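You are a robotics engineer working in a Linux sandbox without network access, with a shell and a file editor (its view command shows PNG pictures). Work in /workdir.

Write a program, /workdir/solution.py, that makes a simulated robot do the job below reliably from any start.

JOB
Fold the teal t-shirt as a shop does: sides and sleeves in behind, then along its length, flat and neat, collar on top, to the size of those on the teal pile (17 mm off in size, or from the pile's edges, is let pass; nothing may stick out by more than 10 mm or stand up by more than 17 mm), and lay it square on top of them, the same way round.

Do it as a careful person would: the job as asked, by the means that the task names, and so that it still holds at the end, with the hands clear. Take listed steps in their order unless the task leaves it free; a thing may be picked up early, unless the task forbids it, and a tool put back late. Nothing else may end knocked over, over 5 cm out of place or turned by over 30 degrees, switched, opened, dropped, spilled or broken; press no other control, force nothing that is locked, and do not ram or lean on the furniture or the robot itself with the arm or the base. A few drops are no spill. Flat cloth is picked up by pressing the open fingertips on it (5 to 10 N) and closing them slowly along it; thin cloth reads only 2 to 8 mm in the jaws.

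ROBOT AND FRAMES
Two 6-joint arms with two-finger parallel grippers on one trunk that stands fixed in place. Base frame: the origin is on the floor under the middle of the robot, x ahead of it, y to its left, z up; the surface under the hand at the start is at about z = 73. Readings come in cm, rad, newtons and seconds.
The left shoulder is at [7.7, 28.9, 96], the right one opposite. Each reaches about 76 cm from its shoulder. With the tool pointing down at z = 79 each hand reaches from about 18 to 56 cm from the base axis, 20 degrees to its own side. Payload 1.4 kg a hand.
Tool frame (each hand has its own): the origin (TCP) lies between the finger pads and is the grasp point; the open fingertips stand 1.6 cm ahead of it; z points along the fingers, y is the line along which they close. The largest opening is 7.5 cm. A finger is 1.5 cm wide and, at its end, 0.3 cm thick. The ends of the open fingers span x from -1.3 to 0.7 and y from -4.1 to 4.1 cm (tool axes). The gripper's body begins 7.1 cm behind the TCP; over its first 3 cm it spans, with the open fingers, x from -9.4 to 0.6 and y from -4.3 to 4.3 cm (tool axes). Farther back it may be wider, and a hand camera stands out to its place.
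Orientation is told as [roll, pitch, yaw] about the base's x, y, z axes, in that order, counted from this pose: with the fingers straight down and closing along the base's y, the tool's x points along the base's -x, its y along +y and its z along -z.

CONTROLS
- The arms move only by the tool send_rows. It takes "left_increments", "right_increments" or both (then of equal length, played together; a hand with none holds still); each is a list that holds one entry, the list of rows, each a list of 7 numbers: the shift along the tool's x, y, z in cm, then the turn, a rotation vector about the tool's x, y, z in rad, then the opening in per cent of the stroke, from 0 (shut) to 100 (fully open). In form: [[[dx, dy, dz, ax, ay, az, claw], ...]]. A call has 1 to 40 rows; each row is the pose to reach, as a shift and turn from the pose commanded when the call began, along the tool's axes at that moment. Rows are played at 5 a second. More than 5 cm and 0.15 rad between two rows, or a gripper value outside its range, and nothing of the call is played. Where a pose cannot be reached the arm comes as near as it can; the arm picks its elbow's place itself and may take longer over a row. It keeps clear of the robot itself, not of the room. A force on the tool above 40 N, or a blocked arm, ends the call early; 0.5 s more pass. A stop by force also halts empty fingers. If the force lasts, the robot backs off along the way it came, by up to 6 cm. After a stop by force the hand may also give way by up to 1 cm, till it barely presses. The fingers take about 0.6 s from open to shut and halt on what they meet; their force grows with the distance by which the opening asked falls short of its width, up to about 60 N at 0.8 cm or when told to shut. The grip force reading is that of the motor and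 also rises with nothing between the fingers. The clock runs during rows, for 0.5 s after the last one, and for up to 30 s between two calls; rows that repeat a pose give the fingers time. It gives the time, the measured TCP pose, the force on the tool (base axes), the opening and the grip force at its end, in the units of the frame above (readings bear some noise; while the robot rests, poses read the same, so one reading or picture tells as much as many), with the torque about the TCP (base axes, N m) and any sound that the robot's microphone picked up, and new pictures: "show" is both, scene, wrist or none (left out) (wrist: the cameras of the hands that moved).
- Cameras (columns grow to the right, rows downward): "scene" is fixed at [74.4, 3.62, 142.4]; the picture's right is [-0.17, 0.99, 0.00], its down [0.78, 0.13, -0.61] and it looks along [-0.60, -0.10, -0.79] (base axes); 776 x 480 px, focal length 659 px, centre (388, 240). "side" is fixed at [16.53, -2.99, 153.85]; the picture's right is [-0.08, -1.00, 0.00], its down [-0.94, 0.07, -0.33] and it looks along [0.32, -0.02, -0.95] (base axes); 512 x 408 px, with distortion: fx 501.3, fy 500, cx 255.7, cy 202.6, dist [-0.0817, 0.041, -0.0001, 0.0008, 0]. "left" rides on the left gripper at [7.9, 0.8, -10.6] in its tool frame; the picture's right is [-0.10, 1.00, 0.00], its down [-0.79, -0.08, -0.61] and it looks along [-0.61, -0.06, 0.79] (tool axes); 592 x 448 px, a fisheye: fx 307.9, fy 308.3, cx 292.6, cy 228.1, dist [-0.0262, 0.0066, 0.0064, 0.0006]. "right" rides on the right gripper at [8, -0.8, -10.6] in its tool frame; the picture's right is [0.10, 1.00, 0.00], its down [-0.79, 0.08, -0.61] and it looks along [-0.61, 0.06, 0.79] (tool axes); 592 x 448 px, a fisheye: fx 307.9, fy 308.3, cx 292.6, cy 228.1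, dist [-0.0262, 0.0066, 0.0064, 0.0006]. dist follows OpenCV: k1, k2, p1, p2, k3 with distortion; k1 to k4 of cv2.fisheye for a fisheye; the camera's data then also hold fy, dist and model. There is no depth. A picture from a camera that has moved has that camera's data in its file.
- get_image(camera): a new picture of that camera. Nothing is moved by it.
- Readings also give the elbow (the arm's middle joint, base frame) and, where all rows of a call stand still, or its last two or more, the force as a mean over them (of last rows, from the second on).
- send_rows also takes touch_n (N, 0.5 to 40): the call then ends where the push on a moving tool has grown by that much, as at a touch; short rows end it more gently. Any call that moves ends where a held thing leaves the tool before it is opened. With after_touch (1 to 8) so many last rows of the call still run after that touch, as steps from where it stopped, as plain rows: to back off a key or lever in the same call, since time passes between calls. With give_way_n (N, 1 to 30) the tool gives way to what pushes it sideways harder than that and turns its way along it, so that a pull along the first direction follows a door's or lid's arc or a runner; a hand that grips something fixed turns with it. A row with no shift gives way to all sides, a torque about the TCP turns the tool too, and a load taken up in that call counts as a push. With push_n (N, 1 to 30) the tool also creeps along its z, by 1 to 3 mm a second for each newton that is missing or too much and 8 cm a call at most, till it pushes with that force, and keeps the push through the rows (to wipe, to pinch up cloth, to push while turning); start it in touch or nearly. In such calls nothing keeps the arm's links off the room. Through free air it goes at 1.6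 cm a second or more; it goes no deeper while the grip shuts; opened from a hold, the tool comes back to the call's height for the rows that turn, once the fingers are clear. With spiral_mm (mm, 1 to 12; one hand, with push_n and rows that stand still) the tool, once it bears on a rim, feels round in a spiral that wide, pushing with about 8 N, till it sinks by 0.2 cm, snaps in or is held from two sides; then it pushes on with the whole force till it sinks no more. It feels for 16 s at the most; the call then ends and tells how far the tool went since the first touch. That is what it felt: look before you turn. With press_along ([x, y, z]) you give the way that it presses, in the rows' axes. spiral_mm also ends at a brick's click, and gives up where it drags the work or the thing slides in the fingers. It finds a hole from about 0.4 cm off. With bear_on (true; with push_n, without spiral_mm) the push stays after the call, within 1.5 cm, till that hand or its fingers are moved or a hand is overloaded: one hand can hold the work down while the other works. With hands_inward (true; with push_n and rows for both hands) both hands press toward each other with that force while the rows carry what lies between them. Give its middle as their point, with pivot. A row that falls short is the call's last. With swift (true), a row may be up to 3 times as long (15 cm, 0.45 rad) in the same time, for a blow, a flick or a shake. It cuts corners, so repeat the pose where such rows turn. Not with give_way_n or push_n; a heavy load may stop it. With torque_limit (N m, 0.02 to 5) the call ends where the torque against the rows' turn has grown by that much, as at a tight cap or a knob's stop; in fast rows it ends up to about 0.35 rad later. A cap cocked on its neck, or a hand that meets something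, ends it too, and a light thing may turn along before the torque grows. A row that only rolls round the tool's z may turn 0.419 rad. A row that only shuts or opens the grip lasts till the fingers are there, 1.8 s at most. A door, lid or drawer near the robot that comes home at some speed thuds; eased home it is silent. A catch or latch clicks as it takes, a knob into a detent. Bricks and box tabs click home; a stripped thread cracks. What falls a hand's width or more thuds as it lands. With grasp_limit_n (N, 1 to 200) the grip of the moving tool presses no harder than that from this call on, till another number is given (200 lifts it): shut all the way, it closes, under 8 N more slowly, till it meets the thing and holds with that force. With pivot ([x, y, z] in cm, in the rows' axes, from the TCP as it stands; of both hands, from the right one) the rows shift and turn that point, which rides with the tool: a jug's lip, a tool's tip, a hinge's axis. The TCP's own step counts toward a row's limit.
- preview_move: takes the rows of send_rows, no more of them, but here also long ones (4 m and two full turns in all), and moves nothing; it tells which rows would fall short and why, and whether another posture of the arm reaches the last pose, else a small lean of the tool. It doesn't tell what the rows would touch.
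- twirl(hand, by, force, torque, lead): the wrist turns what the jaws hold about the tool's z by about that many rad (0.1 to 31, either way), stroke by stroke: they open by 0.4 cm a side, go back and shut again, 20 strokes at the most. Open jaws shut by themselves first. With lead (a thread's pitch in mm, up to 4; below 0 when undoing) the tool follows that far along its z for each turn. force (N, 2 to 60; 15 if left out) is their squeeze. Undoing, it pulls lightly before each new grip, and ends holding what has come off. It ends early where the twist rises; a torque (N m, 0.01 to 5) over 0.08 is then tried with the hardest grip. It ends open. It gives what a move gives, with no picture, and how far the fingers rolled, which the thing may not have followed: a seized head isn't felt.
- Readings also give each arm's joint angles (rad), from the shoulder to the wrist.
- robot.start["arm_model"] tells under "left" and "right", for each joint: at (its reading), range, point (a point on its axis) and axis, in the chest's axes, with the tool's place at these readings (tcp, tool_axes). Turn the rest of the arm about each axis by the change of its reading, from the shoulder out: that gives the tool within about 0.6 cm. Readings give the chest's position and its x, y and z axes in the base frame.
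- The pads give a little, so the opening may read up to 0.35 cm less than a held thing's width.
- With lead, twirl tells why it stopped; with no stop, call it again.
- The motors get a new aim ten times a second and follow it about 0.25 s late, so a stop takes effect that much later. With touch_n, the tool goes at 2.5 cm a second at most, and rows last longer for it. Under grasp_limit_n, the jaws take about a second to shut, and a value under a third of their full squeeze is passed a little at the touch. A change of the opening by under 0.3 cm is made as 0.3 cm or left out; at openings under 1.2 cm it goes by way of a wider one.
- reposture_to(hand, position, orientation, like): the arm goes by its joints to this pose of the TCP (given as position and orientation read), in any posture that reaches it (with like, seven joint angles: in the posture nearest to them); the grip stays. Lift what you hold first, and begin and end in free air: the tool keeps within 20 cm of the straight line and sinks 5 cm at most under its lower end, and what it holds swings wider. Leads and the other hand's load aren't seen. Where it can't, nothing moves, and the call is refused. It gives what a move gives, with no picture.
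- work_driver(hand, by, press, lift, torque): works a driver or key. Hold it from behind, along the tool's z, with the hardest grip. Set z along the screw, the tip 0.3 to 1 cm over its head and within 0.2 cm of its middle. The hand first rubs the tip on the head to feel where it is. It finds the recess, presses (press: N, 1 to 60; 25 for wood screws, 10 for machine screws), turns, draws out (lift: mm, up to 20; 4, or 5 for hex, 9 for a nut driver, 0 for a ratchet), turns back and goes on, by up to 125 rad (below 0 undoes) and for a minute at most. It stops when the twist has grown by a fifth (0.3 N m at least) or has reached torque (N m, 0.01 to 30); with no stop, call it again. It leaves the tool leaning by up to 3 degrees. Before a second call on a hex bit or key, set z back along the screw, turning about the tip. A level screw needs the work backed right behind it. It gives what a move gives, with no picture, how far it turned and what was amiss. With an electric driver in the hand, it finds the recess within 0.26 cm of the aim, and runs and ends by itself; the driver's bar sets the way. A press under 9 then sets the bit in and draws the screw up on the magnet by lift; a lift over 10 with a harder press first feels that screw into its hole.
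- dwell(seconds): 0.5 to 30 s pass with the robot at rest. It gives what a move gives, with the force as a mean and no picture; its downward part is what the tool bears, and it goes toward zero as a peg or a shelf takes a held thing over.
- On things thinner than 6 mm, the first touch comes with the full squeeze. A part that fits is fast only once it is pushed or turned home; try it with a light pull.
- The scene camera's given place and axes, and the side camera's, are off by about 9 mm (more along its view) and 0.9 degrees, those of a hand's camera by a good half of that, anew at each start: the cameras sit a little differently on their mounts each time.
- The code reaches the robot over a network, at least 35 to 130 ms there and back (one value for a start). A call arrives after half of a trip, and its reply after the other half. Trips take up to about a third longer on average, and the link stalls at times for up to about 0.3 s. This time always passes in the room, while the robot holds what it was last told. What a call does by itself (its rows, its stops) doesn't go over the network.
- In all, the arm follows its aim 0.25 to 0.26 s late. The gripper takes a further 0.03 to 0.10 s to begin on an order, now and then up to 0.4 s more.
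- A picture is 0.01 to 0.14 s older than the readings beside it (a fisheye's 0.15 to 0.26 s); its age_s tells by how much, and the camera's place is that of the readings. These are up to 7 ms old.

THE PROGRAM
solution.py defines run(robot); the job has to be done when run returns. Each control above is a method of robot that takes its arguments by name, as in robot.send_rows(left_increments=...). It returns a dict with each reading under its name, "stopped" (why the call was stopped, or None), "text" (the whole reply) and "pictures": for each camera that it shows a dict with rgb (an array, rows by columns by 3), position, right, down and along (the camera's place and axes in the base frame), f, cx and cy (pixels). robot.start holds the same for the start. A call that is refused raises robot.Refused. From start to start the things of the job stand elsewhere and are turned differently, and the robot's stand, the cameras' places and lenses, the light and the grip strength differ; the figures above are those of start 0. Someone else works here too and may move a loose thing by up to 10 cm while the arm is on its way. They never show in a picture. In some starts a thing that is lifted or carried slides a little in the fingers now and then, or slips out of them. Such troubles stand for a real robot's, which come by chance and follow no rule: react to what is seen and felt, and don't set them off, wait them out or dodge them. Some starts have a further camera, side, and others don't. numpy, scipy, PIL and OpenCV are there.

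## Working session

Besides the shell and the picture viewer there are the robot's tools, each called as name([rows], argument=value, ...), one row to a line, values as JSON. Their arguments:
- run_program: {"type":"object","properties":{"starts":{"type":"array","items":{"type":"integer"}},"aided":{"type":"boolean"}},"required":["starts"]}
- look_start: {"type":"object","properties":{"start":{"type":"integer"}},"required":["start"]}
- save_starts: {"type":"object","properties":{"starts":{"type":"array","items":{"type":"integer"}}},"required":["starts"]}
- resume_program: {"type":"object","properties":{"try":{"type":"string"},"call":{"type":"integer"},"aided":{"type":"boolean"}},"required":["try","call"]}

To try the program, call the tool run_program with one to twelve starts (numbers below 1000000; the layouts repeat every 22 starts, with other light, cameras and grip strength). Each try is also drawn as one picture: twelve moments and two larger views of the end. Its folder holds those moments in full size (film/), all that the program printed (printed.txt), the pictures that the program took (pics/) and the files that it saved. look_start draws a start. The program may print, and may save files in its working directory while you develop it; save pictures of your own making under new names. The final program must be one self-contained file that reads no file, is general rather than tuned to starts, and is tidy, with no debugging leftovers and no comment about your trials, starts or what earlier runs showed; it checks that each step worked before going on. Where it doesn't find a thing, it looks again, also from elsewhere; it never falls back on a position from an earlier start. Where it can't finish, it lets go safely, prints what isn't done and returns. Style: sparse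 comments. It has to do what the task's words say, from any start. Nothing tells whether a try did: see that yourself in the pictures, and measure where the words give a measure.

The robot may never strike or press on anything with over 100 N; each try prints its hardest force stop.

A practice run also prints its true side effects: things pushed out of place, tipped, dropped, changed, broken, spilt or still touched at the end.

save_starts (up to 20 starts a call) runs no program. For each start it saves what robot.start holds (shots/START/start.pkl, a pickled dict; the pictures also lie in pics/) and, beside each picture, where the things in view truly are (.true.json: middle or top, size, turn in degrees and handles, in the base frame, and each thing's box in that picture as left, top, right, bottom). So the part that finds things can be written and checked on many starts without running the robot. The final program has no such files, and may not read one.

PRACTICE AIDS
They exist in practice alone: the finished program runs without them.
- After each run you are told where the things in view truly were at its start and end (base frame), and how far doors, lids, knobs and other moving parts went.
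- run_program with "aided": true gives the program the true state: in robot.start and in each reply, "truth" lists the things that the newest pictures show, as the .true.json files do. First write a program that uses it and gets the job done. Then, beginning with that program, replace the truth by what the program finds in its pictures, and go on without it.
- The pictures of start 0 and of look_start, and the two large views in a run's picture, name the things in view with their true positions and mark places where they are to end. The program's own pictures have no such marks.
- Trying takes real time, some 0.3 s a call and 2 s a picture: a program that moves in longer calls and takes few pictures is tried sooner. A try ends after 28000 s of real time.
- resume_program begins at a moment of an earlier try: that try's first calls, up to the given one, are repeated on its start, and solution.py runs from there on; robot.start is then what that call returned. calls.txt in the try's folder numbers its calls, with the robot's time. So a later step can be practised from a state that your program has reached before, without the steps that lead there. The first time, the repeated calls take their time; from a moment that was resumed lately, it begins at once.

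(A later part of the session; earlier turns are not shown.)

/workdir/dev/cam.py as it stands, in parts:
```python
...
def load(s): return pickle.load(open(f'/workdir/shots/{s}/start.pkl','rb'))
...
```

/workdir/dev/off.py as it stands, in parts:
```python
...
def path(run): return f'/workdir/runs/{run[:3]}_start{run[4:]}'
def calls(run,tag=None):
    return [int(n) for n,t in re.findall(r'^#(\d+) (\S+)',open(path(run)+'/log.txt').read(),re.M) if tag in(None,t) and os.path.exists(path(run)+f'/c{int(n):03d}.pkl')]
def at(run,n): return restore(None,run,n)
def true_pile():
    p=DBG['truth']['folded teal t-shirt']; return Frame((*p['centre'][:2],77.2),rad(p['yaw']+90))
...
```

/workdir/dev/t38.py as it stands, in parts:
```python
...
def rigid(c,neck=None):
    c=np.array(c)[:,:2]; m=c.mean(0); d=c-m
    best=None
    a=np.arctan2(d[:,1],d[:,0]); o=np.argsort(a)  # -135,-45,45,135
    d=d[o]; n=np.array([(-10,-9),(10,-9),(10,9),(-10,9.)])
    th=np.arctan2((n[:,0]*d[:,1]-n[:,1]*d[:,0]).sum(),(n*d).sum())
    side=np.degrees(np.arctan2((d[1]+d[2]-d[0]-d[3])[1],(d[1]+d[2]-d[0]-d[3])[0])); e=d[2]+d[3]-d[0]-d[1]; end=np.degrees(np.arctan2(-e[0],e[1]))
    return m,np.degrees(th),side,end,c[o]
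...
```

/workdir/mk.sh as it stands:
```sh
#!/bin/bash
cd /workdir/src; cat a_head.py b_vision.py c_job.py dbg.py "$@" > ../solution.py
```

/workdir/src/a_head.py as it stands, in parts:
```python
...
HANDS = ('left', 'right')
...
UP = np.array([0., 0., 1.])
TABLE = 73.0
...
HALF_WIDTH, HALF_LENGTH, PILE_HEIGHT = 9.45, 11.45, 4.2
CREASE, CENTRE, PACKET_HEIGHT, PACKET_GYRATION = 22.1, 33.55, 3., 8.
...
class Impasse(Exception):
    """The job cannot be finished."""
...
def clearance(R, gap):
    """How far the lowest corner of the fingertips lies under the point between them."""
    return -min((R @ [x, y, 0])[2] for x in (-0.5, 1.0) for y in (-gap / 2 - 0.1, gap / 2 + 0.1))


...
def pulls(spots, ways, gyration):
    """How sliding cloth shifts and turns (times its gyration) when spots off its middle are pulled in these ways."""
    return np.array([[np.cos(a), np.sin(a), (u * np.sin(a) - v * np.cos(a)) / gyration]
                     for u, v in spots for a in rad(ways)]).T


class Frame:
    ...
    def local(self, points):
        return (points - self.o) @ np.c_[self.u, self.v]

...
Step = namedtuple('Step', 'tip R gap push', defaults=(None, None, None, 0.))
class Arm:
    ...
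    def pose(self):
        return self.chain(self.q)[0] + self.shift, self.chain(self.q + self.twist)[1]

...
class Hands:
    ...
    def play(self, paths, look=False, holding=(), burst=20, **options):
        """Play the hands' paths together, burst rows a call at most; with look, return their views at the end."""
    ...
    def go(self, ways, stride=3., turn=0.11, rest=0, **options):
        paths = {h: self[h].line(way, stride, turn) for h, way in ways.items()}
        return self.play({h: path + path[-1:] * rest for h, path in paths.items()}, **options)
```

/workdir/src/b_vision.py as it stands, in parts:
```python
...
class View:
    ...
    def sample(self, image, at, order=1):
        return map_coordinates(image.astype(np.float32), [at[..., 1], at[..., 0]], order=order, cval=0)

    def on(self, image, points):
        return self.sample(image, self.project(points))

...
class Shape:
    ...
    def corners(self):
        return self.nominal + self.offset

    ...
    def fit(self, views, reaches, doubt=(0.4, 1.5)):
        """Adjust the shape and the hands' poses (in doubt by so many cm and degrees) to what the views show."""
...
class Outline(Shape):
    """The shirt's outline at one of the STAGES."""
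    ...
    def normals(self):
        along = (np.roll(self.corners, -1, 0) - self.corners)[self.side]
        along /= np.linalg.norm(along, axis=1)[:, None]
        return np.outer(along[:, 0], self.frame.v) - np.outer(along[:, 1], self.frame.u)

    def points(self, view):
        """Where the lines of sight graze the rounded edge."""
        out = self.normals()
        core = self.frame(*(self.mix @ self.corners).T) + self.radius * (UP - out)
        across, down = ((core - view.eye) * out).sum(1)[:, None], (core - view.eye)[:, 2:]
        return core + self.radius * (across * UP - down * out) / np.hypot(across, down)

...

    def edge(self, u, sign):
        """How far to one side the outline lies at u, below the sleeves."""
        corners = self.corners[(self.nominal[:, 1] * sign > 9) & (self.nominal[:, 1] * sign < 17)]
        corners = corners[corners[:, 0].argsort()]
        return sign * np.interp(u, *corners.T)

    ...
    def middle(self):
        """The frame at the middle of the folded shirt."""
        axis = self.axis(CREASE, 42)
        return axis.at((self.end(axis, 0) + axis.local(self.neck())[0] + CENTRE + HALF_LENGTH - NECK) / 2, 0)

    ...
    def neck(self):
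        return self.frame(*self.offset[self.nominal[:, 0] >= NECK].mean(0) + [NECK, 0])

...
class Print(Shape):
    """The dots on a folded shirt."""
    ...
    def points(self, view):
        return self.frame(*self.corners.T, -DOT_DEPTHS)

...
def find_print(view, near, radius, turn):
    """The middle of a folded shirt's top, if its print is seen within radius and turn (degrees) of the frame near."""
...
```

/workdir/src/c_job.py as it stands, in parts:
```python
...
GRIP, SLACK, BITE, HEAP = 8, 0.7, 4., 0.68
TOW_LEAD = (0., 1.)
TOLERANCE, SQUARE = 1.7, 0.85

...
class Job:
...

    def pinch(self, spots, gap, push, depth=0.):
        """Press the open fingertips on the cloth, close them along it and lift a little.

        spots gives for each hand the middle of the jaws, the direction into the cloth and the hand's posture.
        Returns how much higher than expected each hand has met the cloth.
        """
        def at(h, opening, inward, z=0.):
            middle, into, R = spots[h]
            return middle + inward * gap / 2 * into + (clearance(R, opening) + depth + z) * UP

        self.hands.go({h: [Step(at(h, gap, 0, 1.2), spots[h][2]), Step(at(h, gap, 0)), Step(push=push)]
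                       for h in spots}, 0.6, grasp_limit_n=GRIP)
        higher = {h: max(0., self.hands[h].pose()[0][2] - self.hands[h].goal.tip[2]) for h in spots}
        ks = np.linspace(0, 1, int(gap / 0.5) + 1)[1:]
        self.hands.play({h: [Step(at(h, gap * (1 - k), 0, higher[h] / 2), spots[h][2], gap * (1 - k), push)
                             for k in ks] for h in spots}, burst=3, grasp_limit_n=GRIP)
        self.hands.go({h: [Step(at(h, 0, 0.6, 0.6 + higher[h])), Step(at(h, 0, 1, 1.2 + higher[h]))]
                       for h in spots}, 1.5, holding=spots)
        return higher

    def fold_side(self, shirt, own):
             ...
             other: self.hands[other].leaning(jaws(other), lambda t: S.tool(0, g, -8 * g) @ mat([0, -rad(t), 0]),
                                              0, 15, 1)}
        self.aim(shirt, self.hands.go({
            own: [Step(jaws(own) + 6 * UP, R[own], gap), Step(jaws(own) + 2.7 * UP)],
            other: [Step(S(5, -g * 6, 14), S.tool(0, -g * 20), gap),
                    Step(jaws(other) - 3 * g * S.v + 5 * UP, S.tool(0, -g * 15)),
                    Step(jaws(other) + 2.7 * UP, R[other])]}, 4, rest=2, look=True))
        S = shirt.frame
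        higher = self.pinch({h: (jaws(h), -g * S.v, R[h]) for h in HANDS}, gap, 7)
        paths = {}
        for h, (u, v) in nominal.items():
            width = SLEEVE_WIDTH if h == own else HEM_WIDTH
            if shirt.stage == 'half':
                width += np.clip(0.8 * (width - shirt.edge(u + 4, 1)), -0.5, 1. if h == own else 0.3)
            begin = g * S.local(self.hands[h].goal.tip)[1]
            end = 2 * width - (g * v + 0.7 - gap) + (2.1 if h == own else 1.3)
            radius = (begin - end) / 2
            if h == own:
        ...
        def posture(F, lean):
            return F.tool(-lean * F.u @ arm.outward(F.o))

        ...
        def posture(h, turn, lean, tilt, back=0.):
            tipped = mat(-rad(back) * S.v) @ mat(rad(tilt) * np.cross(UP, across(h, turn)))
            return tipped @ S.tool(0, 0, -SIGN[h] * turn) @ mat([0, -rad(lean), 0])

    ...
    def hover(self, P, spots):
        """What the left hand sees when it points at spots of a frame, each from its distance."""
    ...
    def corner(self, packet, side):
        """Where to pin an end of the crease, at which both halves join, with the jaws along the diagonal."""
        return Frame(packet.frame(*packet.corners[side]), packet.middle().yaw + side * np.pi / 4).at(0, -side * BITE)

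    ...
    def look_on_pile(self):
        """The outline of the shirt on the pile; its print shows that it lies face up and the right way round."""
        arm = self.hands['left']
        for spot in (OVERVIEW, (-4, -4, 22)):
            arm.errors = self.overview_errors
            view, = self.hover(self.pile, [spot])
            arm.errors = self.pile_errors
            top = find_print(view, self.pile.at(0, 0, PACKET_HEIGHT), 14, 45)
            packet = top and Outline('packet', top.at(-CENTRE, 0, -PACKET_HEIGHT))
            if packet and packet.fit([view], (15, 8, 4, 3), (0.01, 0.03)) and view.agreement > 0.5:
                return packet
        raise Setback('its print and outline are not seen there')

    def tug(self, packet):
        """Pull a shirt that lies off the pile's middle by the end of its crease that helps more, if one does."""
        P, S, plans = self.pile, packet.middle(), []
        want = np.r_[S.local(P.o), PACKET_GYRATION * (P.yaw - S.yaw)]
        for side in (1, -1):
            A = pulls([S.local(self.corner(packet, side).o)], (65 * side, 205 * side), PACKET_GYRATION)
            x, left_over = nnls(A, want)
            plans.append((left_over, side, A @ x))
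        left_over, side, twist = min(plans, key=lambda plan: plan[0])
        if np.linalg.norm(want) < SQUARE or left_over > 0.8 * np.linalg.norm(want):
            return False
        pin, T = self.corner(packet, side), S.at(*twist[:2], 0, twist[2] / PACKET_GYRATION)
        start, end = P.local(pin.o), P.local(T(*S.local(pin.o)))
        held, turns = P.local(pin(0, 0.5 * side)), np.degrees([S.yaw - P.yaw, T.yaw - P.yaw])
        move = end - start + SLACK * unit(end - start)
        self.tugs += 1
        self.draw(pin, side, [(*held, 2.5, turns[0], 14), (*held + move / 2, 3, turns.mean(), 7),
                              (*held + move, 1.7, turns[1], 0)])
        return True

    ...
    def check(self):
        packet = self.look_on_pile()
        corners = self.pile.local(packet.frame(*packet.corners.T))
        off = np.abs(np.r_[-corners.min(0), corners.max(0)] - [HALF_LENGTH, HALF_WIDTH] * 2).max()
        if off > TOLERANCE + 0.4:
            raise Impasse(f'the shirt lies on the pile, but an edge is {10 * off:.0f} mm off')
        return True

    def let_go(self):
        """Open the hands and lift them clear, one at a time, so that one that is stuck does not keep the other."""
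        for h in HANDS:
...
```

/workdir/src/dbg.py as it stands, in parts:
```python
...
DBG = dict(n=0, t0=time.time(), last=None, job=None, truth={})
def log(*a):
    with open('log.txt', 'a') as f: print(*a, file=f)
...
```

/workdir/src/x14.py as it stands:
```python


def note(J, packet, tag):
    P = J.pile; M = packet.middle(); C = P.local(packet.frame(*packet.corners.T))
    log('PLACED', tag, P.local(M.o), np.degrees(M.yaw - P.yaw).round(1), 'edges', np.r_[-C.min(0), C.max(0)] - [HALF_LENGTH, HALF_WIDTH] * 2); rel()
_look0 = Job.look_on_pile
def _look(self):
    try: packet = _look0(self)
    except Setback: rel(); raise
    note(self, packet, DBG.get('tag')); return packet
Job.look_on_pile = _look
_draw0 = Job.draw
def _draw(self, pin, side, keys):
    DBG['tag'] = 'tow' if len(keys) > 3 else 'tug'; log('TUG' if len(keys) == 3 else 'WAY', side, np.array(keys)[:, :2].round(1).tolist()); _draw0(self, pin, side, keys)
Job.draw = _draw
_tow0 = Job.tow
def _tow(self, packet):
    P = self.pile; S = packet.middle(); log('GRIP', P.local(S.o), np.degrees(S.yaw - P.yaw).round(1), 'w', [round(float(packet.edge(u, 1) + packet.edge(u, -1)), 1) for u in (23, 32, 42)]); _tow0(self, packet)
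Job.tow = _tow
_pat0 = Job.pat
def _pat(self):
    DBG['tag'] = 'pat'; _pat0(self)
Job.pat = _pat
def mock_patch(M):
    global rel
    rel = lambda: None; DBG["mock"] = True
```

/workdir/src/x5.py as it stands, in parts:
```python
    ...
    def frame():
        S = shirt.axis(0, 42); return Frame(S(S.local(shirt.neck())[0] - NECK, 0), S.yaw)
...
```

```bash
cd /workdir && cat > dev/t52.py <<'E'
import pickle,numpy as np,itertools
R=pickle.load(open('/workdir/dev/tows.pkl','rb')); g=lambda k:np.array([r[k] for r in R],float)
for r in R: r['y']=(r['far']+r['neck'])/2; r['b38']=r['run'][:3]=='038'; r['b37']=r['run'][:3]=='037'; r['pr']=np.hypot(r['px']-7.7,r['py']-28.9)
keys=[k for k in R[0] if k not in('run','far','neck','near','comv','comu','y')]
for tgt in ('y','comu'):
  y=g(tgt); print(tgt,'sd',y.std())
  for n in (1,2,3):
    res=[]
    for ks in itertools.combinations(keys,n):
        A=np.c_[np.ones(len(y)),g('b38'),np.array([g(k) for k in ks]).T]; H=A@np.linalg.pinv(A); loo=(y-H@y)/(1-np.diag(H))
        res.append((loo.std(),ks,np.linalg.lstsq(A,y,rcond=None)[0][1:].round(2)))
    for r in sorted(res,key=lambda r:r[0])[:5]: print('  %.2f'%r[0],r[1],r[2])
E
python3 dev/t52.py
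```

```text
y sd 0.993303694676121
  0.98 ('end_v',) [0.35 2.27]
  0.98 ('mid_u',) [ 0.43 -2.18]
  0.99 ('pe_yaw',) [0.34 0.9 ]
  1.02 ('mid_z',) [ 0.35 -0.62]
  1.03 ('py',) [ 0.34 -0.04]
  0.88 ('mid_u', 'pr') [ 0.32 -3.72 -0.08]
  0.94 ('mid_u', 'end_v') [ 0.43 -1.8   2.  ]
  0.95 ('end_v', 'pin_v') [0.29 2.7  0.71]
  0.95 ('mid_u', 'pe_yaw') [ 0.45 -2.01  0.85]
  0.95 ('mid_u', 'py') [ 0.46 -2.45 -0.04]
  0.84 ('mid_u', 'pe_yaw', 'pr') [ 0.34 -3.47  0.75 -0.07]
  0.85 ('mid_u', 'b37', 'pr') [-0.02 -3.92 -0.66 -0.08]
  0.86 ('mid_u', 'u0', 'pr') [ 0.28 -3.17 -0.14 -0.09]
  0.87 ('mid_u', 'w', 'pr') [ 0.28 -3.46  1.7  -0.07]
  0.87 ('mid_u', 'k5v', 'pr') [ 0.35 -3.47  0.48 -0.08]
comu sd 0.8458637779478051
  0.59 ('end_v',) [ 0.87 -2.74]
  0.68 ('py',) [0.88 0.05]
  0.69 ('pyaw',) [ 0.94 -0.02]
  0.73 ('mid_z',) [0.87 0.74]
  0.75 ('pe_yaw',) [ 0.89 -0.59]
  0.56 ('py', 'pyaw') [ 0.92  0.05 -0.02]
  0.56 ('end_v', 'py') [ 0.87 -2.27  0.03]
  0.58 ('end_v', 'pe_v') [ 0.88 -2.53  0.28]
  0.59 ('end_v', 'b38') [ 0.44 -2.74  0.44]
  0.59 ('end_v', 'pe_yaw') [ 0.87 -2.54 -0.3 ]
  0.54 ('mid_u', 'py', 'pyaw') [ 0.86  1.13  0.05 -0.02]
  0.55 ('pe_u', 'py', 'pyaw') [ 0.88 -0.49  0.05 -0.02]
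  0.55 ('end_v', 'pe_u', 'py') [ 0.83 -1.91 -0.51  0.03]
  0.56 ('mid_u', 'end_v', 'py') [ 0.82  0.95 -2.05  0.03]
  0.56 ('end_v', 'u0', 'py') [ 0.85 -1.96  0.06  0.03]
```

```bash
cd /workdir && cat > dev/t53.py <<'E'
exec(open('/workdir/dev/off.py').read())
exec(open('/workdir/dev/t38.py').read().split('for run in')[0].split('import ast')[1])
rows=[]
for run in sum((runs(r) for r in sys.argv[1].split(',')),[]):
    T=open(path(run)+'/log.txt').read(); tw=[int(n) for n in re.findall(r'^#(\d+) (?:tow|draw)',T,re.M)]
    if not tw: continue
    for n in [n for n in calls(run,'hover') if n>tw[0]]:
        J=at(run,n); t=DBG['truth']['teal t-shirt']; Q=true_pile(); P=J.pile; v=J.views[0]
        top=find_print(v,P.at(0,0,PACKET_HEIGHT),14,45)
        if not top: print(run,n,'no print'); continue
        s=Outline('packet',top.at(-CENTRE,0,-PACKET_HEIGHT)).fit([v],(30,15,8,4,3),(0.01,0.03)); M=s.middle(); C=P.local(s.frame(*s.corners.T)); ag=v.agreement
        D=Print(top).fit([v],(8,4,2),(0.01,0.03)).frame
        m,th,sd,e,c=rigid(Q.local(np.array(t['corners']))); com=Q.local(np.array(t['centre'])); neck=Q.local(np.array(t['neck']))
        r=dict(run=run,n=n,ag=ag,mu=P.local(M.o)[0],mv=P.local(M.o)[1],my=np.degrees(M.yaw-P.yaw),du=P.local(D.o)[0],dv=P.local(D.o)[1],dy=np.degrees(D.yaw-P.yaw),tu=P.local(top.o)[0],tv=P.local(top.o)[1],ty=np.degrees(top.yaw-P.yaw),
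            near=-C[:,0].min()-11.45,far=C[:,0].max()-11.45,right=-C[:,1].min()-9.45,left=C[:,1].max()-9.45,rf=-C[-3,1]-9.45,lf=C[3,1]-9.45,rn=-C[-1,1]-9.45,ln=C[1,1]-9.45,
            comu=com[0]+1.7,comv=com[1],cu=m[0]+1.15,farv=(c[1,1]+c[2,1])/2,nearv=(c[0,1]+c[3,1])/2,yaw=th,necku=neck[0]-9.85,neckv=neck[1],nearu=(c[0,0]+c[3,0])/2+11.2,C=C,c=c,M=(P.local(M.o),M.yaw-P.yaw))
        rows.append(r)
pickle.dump(rows,open('/workdir/dev/piled.pkl','wb'))
E
python3 dev/t53.py 036,037,038
cat > dev/t54.py <<'E'
import pickle,numpy as np,itertools
R=pickle.load(open('/workdir/dev/piled.pkl','rb')); g=lambda k:np.array([r[k] for r in R],float); print(len(R), 'agreement',np.sort(g('ag'))[:8].round(2))
keys='mu mv my du dv dy tu tv ty near far right left rf lf rn ln'.split()
print({k:(round(g(k).mean(),2),round(g(k).std(),2)) for k in keys})
for tgt in 'comu cu necku nearu comv farv nearv neckv yaw'.split():
  y=g(tgt); print(tgt,'mean %.2f sd %.2f'%(y.mean(),y.std()))
  for n in (1,2):
    res=[]
    for ks in itertools.combinations(keys,n):
        A=np.c_[np.ones(len(y)),np.array([g(k) for k in ks]).T]; H=A@np.linalg.pinv(A); loo=(y-H@y)/(1-np.diag(H))
        res.append((loo.std(),ks,np.linalg.lstsq(A,y,rcond=None)[0].round(2)))
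    print('   ',' | '.join('%.2f %s %s'%r for r in sorted(res,key=lambda r:r[0])[:3]))
E
python3 dev/t54.py
```

```text
037_289 62 no print
037_289 63 no print
037_289 64 no print
037_289 65 no print
78 agreement [0.86 0.86 0.87 0.9  0.9  0.9  0.91 0.91]
{'mu': (np.float64(-0.18), np.float64(0.57)), 'mv': (np.float64(-0.3), np.float64(0.49)), 'my': (np.float64(-2.44), np.float64(2.38)), 'du': (np.float64(0.55), np.float64(0.68)), 'dv': (np.float64(0.05), np.float64(0.74)), 'dy': (np.float64(0.64), np.float64(3.01)), 'tu': (np.float64(0.42), np.float64(0.72)), 'tv': (np.float64(-0.12), np.float64(0.73)), 'ty': (np.float64(-0.69), np.float64(3.39)), 'near': (np.float64(0.77), np.float64(0.66)), 'far': (np.float64(0.47), np.float64(0.7)), 'right': (np.float64(1.36), np.float64(0.85)), 'left': (np.float64(0.53), np.float64(0.48)), 'rf': (np.float64(1.25), np.float64(0.94)), 'lf': (np.float64(-0.13), np.float64(0.79)), 'rn': (np.float64(-0.64), np.float64(0.58)), 'ln': (np.float64(-0.24), np.float64(0.65))}
comu mean 0.09 sd 0.79
    0.33 ('mu',) [0.32 1.25] | 0.38 ('far',) [-0.37  0.99] | 0.45 ('near',) [ 0.86 -0.99]
    0.31 ('near', 'far') [ 0.16 -0.48  0.66] | 0.32 ('mu', 'right') [0.14 1.24 0.13] | 0.32 ('mu', 'rf') [0.18 1.26 0.11]
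cu mean 0.12 sd 0.69
    0.28 ('mu',) [0.32 1.12] | 0.32 ('far',) [-0.29  0.89] | 0.35 ('tu',) [-0.23  0.84]
    0.25 ('near', 'far') [ 0.18 -0.43  0.59] | 0.27 ('mu', 'tu') [0.17 0.85 0.24] | 0.27 ('mu', 'left') [ 0.41  1.12 -0.16]
necku mean 0.27 sd 0.68
    0.26 ('du',) [-0.23  0.92] | 0.32 ('tu',) [-0.07  0.84] | 0.40 ('far',) [-0.09  0.78]
    0.25 ('du', 'left') [-0.33  0.93  0.18] | 0.25 ('du', 'ln') [-0.23  0.97  0.14] | 0.26 ('du', 'rn') [-0.13  0.88  0.12]
nearu mean -0.07 sd 0.84
    0.46 ('mu',) [0.16 1.24] | 0.50 ('far',) [-0.52  0.97] | 0.52 ('near',) [ 0.72 -1.02]
    0.43 ('mu', 'du') [ 0.5   1.72 -0.47] | 0.44 ('mu', 'right') [-0.07  1.22  0.17] | 0.44 ('near', 'far') [ 0.09 -0.56  0.59]
comv mean -0.39 sd 0.51
    0.30 ('right',) [ 0.29 -0.5 ] | 0.30 ('mv',) [-0.13  0.86] | 0.32 ('rf',) [ 0.16 -0.44]
    0.29 ('dy', 'rf') [ 0.41 -0.07 -0.6 ] | 0.29 ('tv', 'right') [ 0.16  0.19 -0.39] | 0.29 ('dv', 'right') [ 0.12  0.19 -0.38]
farv mean -0.43 sd 0.79
    0.40 ('rf',) [ 0.49 -0.73] | 0.46 ('right',) [ 0.61 -0.76] | 0.47 ('mv',) [-0.02  1.32]
    0.34 ('rf', 'lf') [ 0.31 -0.55  0.33] | 0.37 ('mv', 'my') [0.22 0.99 0.14] | 0.37 ('left', 'rf') [ 0.15  0.39 -0.63]
nearv mean -0.05 sd 0.47
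    0.33 ('ln',) [0.08 0.53] | 0.35 ('rn',) [-0.41 -0.57] | 0.40 ('mu',) [-0.13 -0.46]
    0.25 ('rn', 'ln') [-0.21 -0.4   0.4 ] | 0.25 ('mv', 'my') [-0.18  0.85 -0.16] | 0.30 ('my', 'right') [ 0.17 -0.16 -0.45]
neckv mean -0.50 sd 1.09
    0.56 ('dv',) [-0.56  1.26] | 0.59 ('tv',) [-0.34  1.26] | 0.70 ('rf',) [ 0.62 -0.9 ]
    0.50 ('dv', 'ln') [-0.68  1.41 -0.46] | 0.51 ('dv', 'rf') [-0.07  0.92 -0.38] | 0.51 ('my', 'dv') [-0.27  0.12  1.09]
yaw mean -0.87 sd 2.47
    1.14 ('my',) [1.39 0.93] | 1.47 ('dy',) [-1.3   0.67] | 1.73 ('ty',) [-0.5   0.53]
    1.07 ('my', 'rf') [ 1.74  0.79 -0.55] | 1.08 ('my', 'rn') [ 1.09  0.99 -0.71] | 1.09 ('my', 'right') [ 1.81  0.83 -0.48]
```

```bash
cd /workdir && cp src/a_head.py dev/a_head_038.py && cp src/c_job.py dev/c_job_038.py && cp src/b_vision.py dev/b_vision_038.py && python3 - <<'E'
import re
p='src/c_job.py'; s=open(p).read()
def rep(a,b):
    global s
    assert s.count(a)==1,(s.count(a),a); s=s.replace(a,b)
rep('''    def pinch(self, spots, gap, push, depth=0.):
        """Press the open fingertips on the cloth, close them along it and lift a little.

        spots gives for each hand the middle of the jaws, the direction into the cloth and the hand's posture.
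        Returns how much higher than expected each hand has met the cloth.
        """
        def at(h, opening, inward, z=0.):
            middle, into, R = spots[h]
            return middle + inward * gap / 2 * into + (clearance(R, opening) + depth + z) * UP

        self.hands.go({h: [Step(at(h, gap, 0, 1.2), spots[h][2]), Step(at(h, gap, 0)), Step(push=push)]
                       for h in spots}, 0.6, grasp_limit_n=GRIP)
        higher = {h: max(0., self.hands[h].pose()[0][2] - self.hands[h].goal.tip[2]) for h in spots}
        ks = np.linspace(0, 1, int(gap / 0.5) + 1)[1:]
        self.hands.play({h: [Step(at(h, gap * (1 - k), 0, higher[h] / 2), spots[h][2], gap * (1 - k), push)
                             for k in ks] for h in spots}, burst=3, grasp_limit_n=GRIP)
''','''    def pinch(self, spots, gap, push, depth=0., spare=0.):
        """Press the open fingertips on the cloth, close them along it and lift a little.

        spots gives for each hand the middle of the jaws, the direction into the cloth and the hand's posture.
        The outer finger begins farther out by spare. Returns how much higher than expected each hand met the cloth.
        """
        def at(h, opening, inward, z=0.):
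            middle, into, R = spots[h]
            return middle + (inward * gap - max(0, opening - gap)) / 2 * into + (clearance(R, opening) + depth + z) * UP

        wide = gap + spare
        self.hands.go({h: [Step(at(h, wide, 0, 1.2), spots[h][2], wide), Step(at(h, wide, 0)), Step(push=push)]
                       for h in spots}, 0.6, grasp_limit_n=GRIP)
        higher = {h: max(0., self.hands[h].pose()[0][2] - self.hands[h].goal.tip[2]) for h in spots}
        self.hands.play({h: [Step(at(h, opening, 0, higher[h] / 2), spots[h][2], opening, push)
                             for opening in np.linspace(wide, 0, 10)[1:]] for h in spots}, burst=3, grasp_limit_n=GRIP)
''')
rep("for h in HANDS}, gap, 7)\n","for h in HANDS}, gap, 7, spare=0.8)\n")
rep("TOW_LEAD = (0., 1.)","TOW_LEAD = (0., 1.35)")
rep("TOLERANCE, SQUARE = 1.7, 0.85","TOLERANCE, SQUARE = 1.7, 1.5")
rep("packet.fit([view], (15, 8, 4, 3), (0.01, 0.03))","packet.fit([view], (30, 15, 8, 4, 3), (0.01, 0.03))")
a=s.index('    def tug(self, packet):'); b=s.index("        start, end = P.local(pin.o)")
s=s[:a]+'''    def overhang(self, points):
        """How far points reach past the pile's edges; the farthest count most."""
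        return np.linalg.norm(np.maximum(np.abs(self.pile.local(points)) - [HALF_LENGTH, HALF_WIDTH], 0).ravel(), 6)

    def tug(self, packet):
        """Pull a shirt that reaches past the pile's edges by an end of its crease, if that helps."""
        P, S, plans = self.pile, packet.middle(), []
        outline = S.local(packet.frame(*packet.corners.T)).T
        for side in (1, -1):
            twists = pulls([S.local(self.corner(packet, side).o)], side * np.arange(65, 206, 10), PACKET_GYRATION).T
            plans += [(side, S.at(k * u, k * v, 0, k * turn / PACKET_GYRATION))
                      for u, v, turn in twists for k in np.arange(0.4, 2.3, 0.1)]
        side, T = min(plans, key=lambda plan: self.overhang(plan[1](*outline)))
        if self.overhang(S(*outline)) < max(SQUARE, self.overhang(T(*outline)) + 0.25):
            return False
        pin = self.corner(packet, side)
'''+s[b:]
open(p,'w').write(s)
E
./mk.sh x14.py; cat > dev/t55.py <<'E'
exec(open('/workdir/dev/off.py').read())
for run in sum((runs(r) for r in sys.argv[1].split(',')),[]):
    T=open(path(run)+'/log.txt').read(); tw=[int(n) for n in re.findall(r'^#(\d+) (?:tow|draw)',T,re.M)]
    if not tw: continue
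    for n in [n for n in calls(run,'hover') if n>tw[0]][:-1] :
        J=at(run,n); P=J.pile; v=J.views[0]
        top=find_print(v,P.at(0,0,PACKET_HEIGHT),14,45)
        if not top: continue
        s=Outline('packet',top.at(-CENTRE,0,-PACKET_HEIGHT)).fit([v],(30,15,8,4,3),(0.01,0.03)); M=s.middle(); C=P.local(s.frame(*s.corners.T))
        out=[]; J.draw=lambda pin,side,keys: out.append((side,np.subtract(keys[2][:2],keys[0][:2]).round(1),round(keys[2][3]-keys[0][3],1)))
        t0=time.process_time(); J.tug(s)
        print(run.ljust(8),n,P.local(M.o),'%5.1f'%np.degrees(M.yaw-P.yaw),'edges',np.r_[-C.min(0),C.max(0)]-[11.45,9.45]*2 if 0 else (np.r_[-C.min(0),C.max(0)]-[11.45,9.45,11.45,9.45]).round(1),'oh %.2f'%J.overhang(s.frame(*s.corners.T)),out,'%.2fs'%(time.process_time()-t0))
E
python3 dev/t55.py 036,037,038
```

```text
036_2    62 [0.03 0.87]   1.5 edges [ 0.6 -0.5  0.7  1.3] oh 1.38 [] 0.03s
036_45   63 [-0.66 -0.26]  -2.5 edges [1.4 1.1 0.1 0.3] oh 1.52 [] 0.03s
036_73   61 [-0.81 -0.17]  -4.6 edges [ 1.1  1.8 -0.1  0.8] oh 1.85 [] 0.03s
036_77   61 [-0.67 -0.18]  -2.0 edges [ 0.9  0.8 -0.4  0.5] oh 0.94 [] 0.03s
036_124  63 [-0.37 -0.79]  -3.6 edges [1.3 1.6 0.2 0.1] oh 1.80 [] 0.03s
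036_128  62 [ 0.82 -0.41]  -4.3 edges [-0.3  2.3  1.3  0.3] oh 2.36 [(1, array([-2.4, -0.9]), np.float64(5.5))] 0.03s
036_128  70 [ 0.22 -0.66]   1.5 edges [0.2 1.8 0.8 0.8] oh 1.84 [(1, array([-1.3,  0.9]), np.float64(-0.1))] 0.03s
036_269  63 [ 0.16 -0.34]  -1.5 edges [0.5 1.1 0.9 0.4] oh 1.26 [] 0.03s
036_272  65 [-0.16 -0.76]  -4.9 edges [ 0.6  2.1 -0.1 -0.1] oh 2.14 [(1, array([-2.2, -0.2]), np.float64(3.7))] 0.03s
036_277  71 [-1.39 -0.29]  -4.9 edges [ 1.5  1.6 -1.2  0.7] oh 1.78 [] 0.03s
036_281  62 [ 0.44 -0.76]  -1.7 edges [0.3 2.4 1.2 0.6] oh 2.57 [(1, array([-1.7,  1.1]), np.float64(0.5))] 0.03s
036_281  70 [ 0.42 -0.68]  -0.0 edges [0.3 2.2 1.2 0.8] oh 2.41 [(1, array([-1. ,  1.6]), np.float64(-1.4))] 0.03s
036_283  63 [-0.7  -0.19]  -3.7 edges [ 1.6  1.  -0.3  0.3] oh 1.68 [(-1, array([ 0.9, -1.6]), np.float64(3.9))] 0.03s
036_285  62 [-0.61 -0.18]  -3.1 edges [ 1.1  0.6 -0.1  0. ] oh 1.15 [] 0.03s
037_286  60 [ 0.32 -1.34]  -6.2 edges [-0.   2.8  1.  -0.5] oh 2.85 [(1, array([-2.4,  0.9]), np.float64(1.8))] 0.04s
037_289  66 [-0.26  0.32]  -0.6 edges [ 0.4  0.2 -0.1  0.7] oh 0.67 [] 0.03s
037_290  64 [-0.02 -1.56]  -5.3 edges [ 0.4  3.5  0.5 -0.3] oh 3.56 [(1, array([-2.5,  0.7]), np.float64(2.7))] 0.03s
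037_292  70 [-0.86 -0.89]  -8.1 edges [2.4 3.2 0.1 0.4] oh 3.33 [(1, array([-2.6, -1.9]), np.float64(8.9))] 0.03s
037_293  61 [-1.12 -0.59]  -3.3 edges [ 1.6  1.5 -0.8  0.3] oh 1.83 [] 0.03s
037_295  81 [-0.32 -0.4 ]  -2.9 edges [1.6 1.7 0.6 0.9] oh 1.86 [] 0.03s
037_296  68 [ 0.04 -0.96]  -6.0 edges [0.5 2.9 1.  0.2] oh 2.88 [(1, array([-2.2,  0.5]), np.float64(2.4))] 0.03s
037_297  62 [-0.56 -0.04]  -4.8 edges [1.3 0.8 0.2 0.5] oh 1.45 [] 0.03s
037_298  61 [-1.02 -0.26]  -5.1 edges [ 1.7  1.1 -0.2  0.5] oh 1.82 [] 0.03s
037_301  61 [-0.79  0.02]  -4.1 edges [ 1.4  1.  -0.   0.9] oh 1.56 [] 0.03s
037_302  62 [-0.9  -0.55]  -2.6 edges [ 1.6  1.3 -0.7  0.1] oh 1.75 [] 0.03s
037_306  63 [-0.35  0.19]  -0.6 edges [ 0.8  0.6 -0.1  0.8] oh 0.95 [] 0.03s
038_2    60 [ 0.6  -0.26]  -2.8 edges [-0.   1.   1.   0.4] oh 1.19 [] 0.03s
038_128  62 [ 1.3  -0.81]   1.4 edges [-0.3  1.7  2.7 -0.1] oh 2.84 [(1, array([-2. ,  1.5]), np.float64(-0.7))] 0.04s
038_128  70 [ 1.04 -0.33]   1.5 edges [-0.3  1.3  2.2  0.4] oh 2.20 [(1, array([-1.6,  1.1]), np.float64(-0.2))] 0.03s
038_128  78 [ 0.82 -0.18]   3.9 edges [-0.3  1.1  1.9  0.8] oh 1.89 [(-1, array([-1.9,  1.4]), np.float64(-5.3))] 0.04s
038_129  61 [0.44 0.49]   1.9 edges [ 0.  -0.2  1.2  1.1] oh 1.34 [] 0.04s
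038_272  64 [-0.45  0.31]  -1.2 edges [1.6 0.3 0.4 1. ] oh 1.76 [] 0.03s
038_286  60 [-0.22 -1.23]  -5.4 edges [ 0.5  2.5  0.6 -0.6] oh 2.53 [(1, array([-1.9,  0.5]), np.float64(2.0))] 0.03s
038_289  63 [-0.48  0.04]  -3.6 edges [ 0.7  0.5 -0.4  0.4] oh 0.76 [] 0.03s
038_290  65 [ 0.27 -0.44]  -2.5 edges [0.4 1.1 0.9 0.1] oh 1.23 [] 0.03s
038_292  61 [ 0.18 -0.5 ]  -2.9 edges [0.4 1.5 0.9 0.7] oh 1.64 [(1, array([-1.4,  0.3]), np.float64(1.0))] 0.03s
038_295  65 [0.77 0.18]  -0.3 edges [-0.3  0.9  1.2  1.6] oh 1.71 [] 0.03s
038_296  67 [ 0.35 -0.92]  -3.3 edges [ 0.7  2.5  1.6 -0.1] oh 2.61 [(1, array([-1.8,  0.4]), np.float64(1.6))] 0.03s
038_296  75 [ 0.39 -0.8 ]  -1.2 edges [0.4 2.1 1.3 0.2] oh 2.23 [(1, array([-1.5,  1.1]), np.float64(0.0))] 0.03s
038_296  83 [ 0.15 -0.52]  -0.8 edges [0.4 1.7 0.8 0.6] oh 1.82 [(1, array([-1.3,  0.8]), np.float64(0.2))] 0.04s
038_297  61 [-0.11 -0.38]  -2.5 edges [0.6 1.8 0.4 0.3] oh 1.82 [(1, array([-1.5, -0.2]), np.float64(2.0))] 0.04s
038_306  62 [0.29 0.12]  -0.2 edges [0.1 0.9 0.9 1.1] oh 1.20 [] 0.04s
```

```bash
cd /workdir && cat > dev/t56.py <<'E'
exec(open('/workdir/dev/off.py').read())
def jut(packet, view, pile, margin):
    ring = packet.points(view) + margin * packet.normals()
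    foot = ring + (ring - view.eye) * (ring[:, 2:] - TABLE) / (view.eye - ring)[:, 2:]
    off = [(np.abs(pile.local(p)) > [HALF_LENGTH + 0.7, HALF_WIDTH + 0.7]).any(1) for p in (ring, foot)]
    return int((off[0] & off[1] & (view.on(view.teal, ring) > 0.5)).sum())
for run in sum((runs(r) for r in sys.argv[1].split(',')),[]):
    T=open(path(run)+'/log.txt').read(); tw=[int(n) for n in re.findall(r'^#(\d+) (?:tow|draw)',T,re.M)]
    if not tw: continue
    for n in [n for n in calls(run,'hover') if n>tw[0]][-1:] :
        J=at(run,n); P=J.pile; v=J.views[0]
        top=find_print(v,P.at(0,0,PACKET_HEIGHT),14,45)
        if not top: continue
        s=Outline('packet',top.at(-CENTRE,0,-PACKET_HEIGHT)).fit([v],(30,15,8,4,3),(0.01,0.03)); M=s.middle(); C=P.local(s.frame(*s.corners.T))
        print(run.ljust(8),n,'edges',(np.r_[-C.min(0),C.max(0)]-[11.45,9.45,11.45,9.45]).round(1),[jut(s,v,P,m) for m in (0.6,0.8,1.0,1.2,1.5)])
E
python3 dev/t56.py 035,036,037,038
```

```text
035_2    77 edges [1.3 0.4 1.  2.6] [0, 0, 0, 0, 0]
035_20   70 edges [1.2 0.4 0.7 1.9] [2, 0, 0, 0, 0]
035_72   79 edges [ 0.8 -1.1  1.5  2.2] [0, 1, 0, 0, 0]
035_73   77 edges [1.9 0.2 0.4 2.7] [0, 0, 0, 0, 0]
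035_76   83 edges [0.5 0.5 1.9 1.9] [0, 0, 0, 0, 0]
035_77   71 edges [ 0.9 -0.4  1.7  4.2] [0, 0, 0, 0, 0]
035_79   69 edges [ 0.5 -0.2  2.   3.8] [0, 0, 0, 0, 0]
035_100  69 edges [ 1.5 -0.6  0.9  2.4] [0, 0, 0, 0, 0]
035_124  75 edges [ 1.7 -1.1  1.1  3.1] [0, 0, 0, 0, 0]
035_126  77 edges [1.2 0.2 0.8 1.9] [0, 0, 0, 0, 0]
036_2    67 edges [ 0.9 -0.3  0.4  1.1] [0, 0, 0, 0, 0]
036_45   68 edges [1.5 0.9 0.2 0.6] [0, 0, 0, 0, 0]
036_73   66 edges [ 1.3  1.4 -0.   1.1] [0, 0, 0, 0, 0]
036_77   66 edges [0.9 0.5 0.1 0.8] [0, 0, 0, 0, 0]
036_124  68 edges [1.3 1.4 0.4 0.5] [0, 0, 0, 0, 0]
036_128  75 edges [0.4 1.7 0.6 1. ] [0, 0, 0, 0, 0]
036_269  68 edges [0.6 1.  0.9 0.3] [0, 0, 0, 0, 0]
036_272  70 edges [ 0.5  1.8 -0.1  0.1] [0, 0, 0, 0, 0]
036_277  76 edges [ 1.2  1.1 -0.8  1.2] [0, 0, 0, 0, 0]
036_281  75 edges [0.6 2.1 0.9 1. ] [0, 0, 0, 0, 0]
036_283  68 edges [ 1.6  0.9 -0.3  0.4] [0, 0, 0, 0, 0]
036_285  67 edges [1.3 0.4 0.  0.2] [0, 0, 0, 0, 0]
037_286  79 edges [-0.   2.6  1.  -0.5] [0, 0, 0, 0, 0]
037_289  85 edges [0.4 0.3 0.3 0.4] [0, 0, 0, 0, 0]
037_290  83 edges [0.7 3.  0.4 0.2] [0, 0, 0, 0, 0]
037_292  89 edges [ 2.3  3.1 -0.2  0.6] [2, 1, 0, 0, 0]
037_293  80 edges [ 1.5  1.3 -0.7  0.5] [0, 0, 0, 0, 0]
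037_295  100 edges [1.6 1.5 0.4 0.9] [0, 0, 0, 0, 0]
037_296  87 edges [0.6 2.6 1.  0.5] [0, 0, 0, 0, 0]
037_297  81 edges [1.4 0.9 0.1 0.5] [0, 0, 0, 0, 0]
037_298  80 edges [ 1.6  1.2 -0.1  0.4] [0, 0, 0, 0, 0]
037_301  80 edges [ 1.7  0.9 -0.4  1.2] [0, 0, 0, 0, 0]
037_302  81 edges [ 1.6  1.4 -0.5  0. ] [0, 0, 0, 0, 0]
037_306  82 edges [0.8 0.9 0.1 0.7] [0, 0, 0, 0, 0]
038_2    69 edges [0.1 0.7 1.1 0.5] [0, 0, 0, 0, 0]
038_128  94 edges [-0.3  1.8  0.7  0.1] [0, 0, 0, 0, 0]
038_129  70 edges [ 0.1 -0.3  1.3  1.3] [0, 0, 0, 0, 0]
038_272  73 edges [1.7 0.3 0.6 1.2] [0, 0, 0, 0, 0]
038_286  69 edges [ 0.7  2.4  0.5 -0.7] [1, 1, 1, 0, 0]
038_289  72 edges [ 0.7  0.5 -0.3  0.5] [0, 0, 0, 0, 0]
038_290  74 edges [0.4 1.1 0.9 0.2] [0, 0, 0, 0, 0]
038_292  70 edges [0.5 1.3 0.8 1. ] [4, 4, 4, 4, 2]
038_295  74 edges [-0.2  0.7  1.1  1.8] [0, 0, 0, 0, 0]
038_296  92 edges [0.5 1.5 0.7 0.9] [1, 0, 0, 0, 0]
038_297  70 edges [0.6 1.4 0.8 1. ] [0, 0, 0, 0, 0]
038_306  71 edges [-0.1  1.   1.   1.1] [0, 0, 0, 0, 0]
```

```bash
cd /workdir && python3 - <<'E'
def edit(p,*pairs):
    s=open(p).read()
    for a,b in pairs:
        assert s.count(a)==1,(s.count(a),a); s=s.replace(a,b)
    open(p,'w').write(s)
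edit('src/b_vision.py',('''    def edge(self, u, sign):
''','''    def juts(self, view, pile):
        """Whether cloth that is not the pile's is seen well outside the outline."""
        ring = self.points(view) + 1.2 * self.normals()
        foot = ring + (ring - view.eye) * (ring[:, 2:] - TABLE) / (view.eye - ring)[:, 2:]
        off = [(np.abs(pile.local(p)) > [HALF_LENGTH + 0.7, HALF_WIDTH + 0.7]).any(1) for p in (ring, foot)]
        return (off[0] & off[1] & (view.on(view.teal, ring) > 0.5)).sum() > 1

    def edge(self, u, sign):
'''))
edit('src/c_job.py',('''            view, = self.hover(self.pile, [spot])
''','''            view, = self.views = self.hover(self.pile, [spot])
'''),('''mm off')
        return True
''','''mm off')
        if packet.juts(self.views[0], self.pile):
            raise Impasse('the shirt lies on the pile, but a part of it sticks out')
        return True
'''))
E
./mk.sh x14.py; awk 'length>120{print FILENAME": "FNR": "length}' src/a_head.py src/b_vision.py src/c_job.py; timeout 550 python3 dev/mock2.py q 0 3 4 9 11 2>&1 | tail -12
```

```text
src/b_vision.py: 155: 121
== 11 #96 go_home t=226.8
#7 pinch t=20.2 gap 1.8 at 0/10 stand 0.8 elbow 32
GRIP [  5.45 -27.51] -30.7 w [18.9, 18.9, 18.9]
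WAY 1 [[1.4, -17.4], [8.0, -9.0], [6.0, 2.1], [0.8, 6.8], [-5.5, 8.0], [-9.0, 8.3]]
PLACED tow [0.5 1.5] 1.1 edges [-0.31 -1.27  0.6   1.68]
TUG -1 [[-8.3, -5.7], [-9.2, -6.2], [-10.1, -6.8]]
PLACED tug [0.5 1.5] 1.1 edges [-0.31 -1.27  0.6   1.68]
TUG -1 [[-8.3, -5.7], [-9.2, -6.2], [-10.1, -6.8]]
PLACED tug [0.5 1.5] 1.1 edges [-0.31 -1.27  0.6   1.68]
TUG -1 [[-8.3, -5.7], [-9.2, -6.2], [-10.1, -6.8]]
PLACED pat [0.5 1.5] 1.1 edges [-0.31 -1.27  0.6   1.68]
SETBACK AttributeError("'V' object has no attribute 'eye'")
```

```bash
cd /workdir && cat dev/mock2.py | cut -c1-220; sed -n 150,157p src/b_vision.py
```

```text
import sys,os,pickle,importlib,numpy as np
sys.path[:0]=['/workdir','/workdir/dev']
from cam import load,truth
import solution as S
import col
from g1 import C,BOX
class Mock:
    class Refused(Exception): pass
    def __init__(s,n):
        s.start=load(n%22); t,p=truth(n%22); s.start['truth']=[t]+p; s.A={h:S.Arm(h,s.start) for h in S.HANDS}; s.r=dict(s.start); s.r.pop('truth'); s.r['text']=''
        oc=np.array(t['own_corners']); d=np.array(t['neck'])-oc[:2].mean(0); s.F=S.Frame((*oc[:2].mean(0)[:2],73),np.arctan2(d[1],d[0])); s.stage='flat'; s.P=S.Frame((*p[0]['centre'][:2],77.2),S.rad(p[0]['yaw']+90))
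    def send_rows(s,swift=False,show=None,**k):
        L={h:[] for h in S.HANDS}; r=dict(s.r); r['stopped']=None; worst=0; el=9
        for h,A in s.A.items():
            if h+'_increments' not in k: continue
            rows=np.array(k[h+'_increments'][0]); assert len(rows)<=40 and rows[:,6].min()>=0 and rows[:,6].max()<=100
            full=np.vstack([np.zeros(7),rows]); m=3 if swift else 1
            assert np.linalg.norm(np.diff(full[:,:3],axis=0),axis=1).max()<=5*m
            assert max(np.linalg.norm(S.vec(S.mat(x[3:6]).T@S.mat(y[3:6]))) for x,y in zip(full,full[1:]))<=0.15*m
            p0,R0=A.chain(A.aim)[:2]; p0=p0-R0@S.TIP
            for x in rows:
                R=R0@S.mat(x[3:6]); A.aim=A.solve(p0+R0@x[:3]+R@S.TIP,R,A.aim)[0]; L[h].append(col.links(h,A.aim)); el=min(el,A.aim[2])
                d=A.aim-S.SAG-A.q; A.q=A.q+np.sign(d)*np.maximum(abs(d)-S.FRICTION,0)
            p,R=A.chain(A.q)[:2]
            if p[2]<73.1: A.q=A.solve(np.r_[p[:2],73.1],R,A.q)[0]
            q=np.zeros(7); q[S.JOINTS]=A.q; r[h+'_joint angles']=list(q); r[h+'_width']=max(0.3,rows[-1,6]*0.075); n=len(rows)
        L={h:np.array(L[h] or [col.links(h,A.aim)]) for h,A in s.A.items()}; G=col.gap(L['left'],L['right'],C); S.log(f"gap {G.min():.1f} at {G.argmin()}/{len(G)} stand {min(col.stand(l,C,BOX).min() for l in L.values()):
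        r['t']=r['t']+n*0.2+0.6; s.r=r; return r
if __name__=='__main__':
  for n in map(int,sys.argv[2:]):
    d=f'/tmp/mock/x_start{n}'; os.makedirs(d,exist_ok=True); os.chdir(d); importlib.reload(S)
    if os.path.exists('log.txt'): os.remove('log.txt')
    M=Mock(n)
    class V:
        def __init__(s,p,arm): s.arm=arm; s.agreement=1; s.moved=np.zeros(6)
    S.View=V; S.Shape.fit=lambda s,*a:s; S.misfit=lambda *a:0; S.Arm.adopt=lambda *a:None; S.pickle=type('p',(),dict(dump=lambda *a:None))
    S.find_shirt=lambda *a:S.Outline(M.stage,M.F); S.find_print=lambda v,near,r,t:near.at(0.5,[-1.5,1.5][n%2],0,0.02) if r==14 else M.P; S.lifted_whole=lambda *a:True
    slid=S.Frame.slid
    def wrap(name,after):
        f=getattr(S.Job,name)
        def g(s,*a,**k): r=f(s,*a,**k); after(); return r
        g.__code__=g.__code__.replace(co_name='go'); setattr(S.Job,name,g)
    def sl(s,t): M.T=slid(s,t); return M.T
    S.Frame.slid=sl
    wrap('drag',lambda:setattr(M,'F',M.T)); wrap('fold_side',lambda:setattr(M,'stage',{'flat':'half','half':'strip'}[M.stage]))
    wrap('fold_length',lambda:(setattr(M,'stage','packet'),setattr(M,'F',S.Frame((73.6,M.F.o[1],73),M.F.yaw+np.pi))))
    wrap('draw_near',lambda:setattr(M,'F',S.Frame((19.3,M.F.o[1],73),M.F.yaw)))
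    wrap('slide',lambda:M.stage=='packet' and setattr(M,'F',S.DBG['job'].beside().at(0.5,0,0,-0.1).at(-S.CENTRE,0)))
    rows0=S.Arm.rows
    def rows(s,path):
        q=s.q; w=0
        for st in path: q,e=s.solve(st.tip,st.R,q); w=max(w,e)
        if w>0.3: S.log(f'lean {np.degrees(w/3):.0f}')
        return rows0(s,path)
    S.Arm.rows=rows
    if hasattr(S,'mock_patch'): S.mock_patch(M)
    S.run(M); T=open('log.txt').read().split('\n'); g=''; out=[]; le=''
    for l in T:
        if l.startswith('gap'): g=l
        elif l.startswith('lean'): le+=' '+l
        elif l.startswith('#'):
            w=g.split()
            if sys.argv[1]=='v' or le or float(w[1])<1.5 or float(w[5])<1 or float(w[-1])<33: out.append(l.split(' real')[0]+' '+g+le)
            le=''; last=l
        elif l and not l.startswith('    ') and not l.startswith('{') and not l.startswith('REL'): out.append(l)
    print('==',n,last.split(' real')[0]); print('\n'.join(out))
    def match(self, view, reach):
        """The nearest steps from teal to table, across the outline."""
        at, across = self.across(view)
        s = np.arange(-reach - 4., reach + 5.)
        line = at[:, None] + s[None, :, None] * across[:, None]
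        tint, teal, table = view.sample(view.tint, line), *(view.sample(m, line, 0) > 0 for m in (view.teal, view.table))
        edge = teal[:, 1:-7] & teal[:, 2:-6] & teal[:, 4:-4] & ~teal[:, 5:-3] & table[:, 7:-1] & table[:, 8:]
        index = np.flatnonzero(edge.any(1) & self.used)
```

```bash
cd /workdir && python3 - <<'E'
def edit(p,*pairs):
    s=open(p).read()
    for a,b in pairs:
        assert s.count(a)==1,(s.count(a),a); s=s.replace(a,b)
    open(p,'w').write(s)
edit('src/b_vision.py',('''        tint, teal, table = view.sample(view.tint, line), *(view.sample(m, line, 0) > 0 for m in (view.teal, view.table))
''','''        tint = view.sample(view.tint, line)
        teal, table = (view.sample(mask, line, 0) > 0 for mask in (view.teal, view.table))
'''))
edit('dev/mock2.py',('S.View=V; ','S.View=V; S.Outline.juts=lambda *a:False; '))
E
./mk.sh x14.py; timeout 550 python3 dev/mock2.py q 0 3 4 9 11 2>&1 | grep -v -e PLACED -e TUG -e WAY -e GRIP
```

```text
The shirt is folded and lies on the pile.
== 0 #93 go_home t=219.2
#7 pinch t=20.8 gap 2.1 at 0/10 stand 0.6 elbow 32
#16 pinch t=40.8 gap 3.6 at 0/10 stand 3.0 elbow 32
The shirt is folded and lies on the pile.
== 3 #93 go_home t=219.6
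#6 fold_side t=19.4 gap 1.3 at 15/18 stand 1.3 swift elbow 37
#7 pinch t=22.0 gap 1.5 at 0/10 stand 0.7 elbow 35
#11 pinch t=26.6 gap 0.8 at 1/2 stand 2.0 elbow 41
The shirt is folded and lies on the pile.
== 4 #98 go_home t=235.6
#9 fold_side t=27.6 gap 1.0 at 15/18 stand 1.3 swift elbow 35
#10 pinch t=30.2 gap 1.2 at 0/10 stand 0.8 elbow 32
#14 pinch t=34.8 gap 0.5 at 1/2 stand 2.0 elbow 41
The shirt is folded and lies on the pile.
== 9 #94 go_home t=221.6
#16 pinch t=41.4 gap 2.3 at 0/10 stand 0.8 elbow 36
The shirt is folded and lies on the pile.
== 11 #94 go_home t=222.2
#7 pinch t=20.2 gap 1.8 at 0/10 stand 0.8 elbow 32
```

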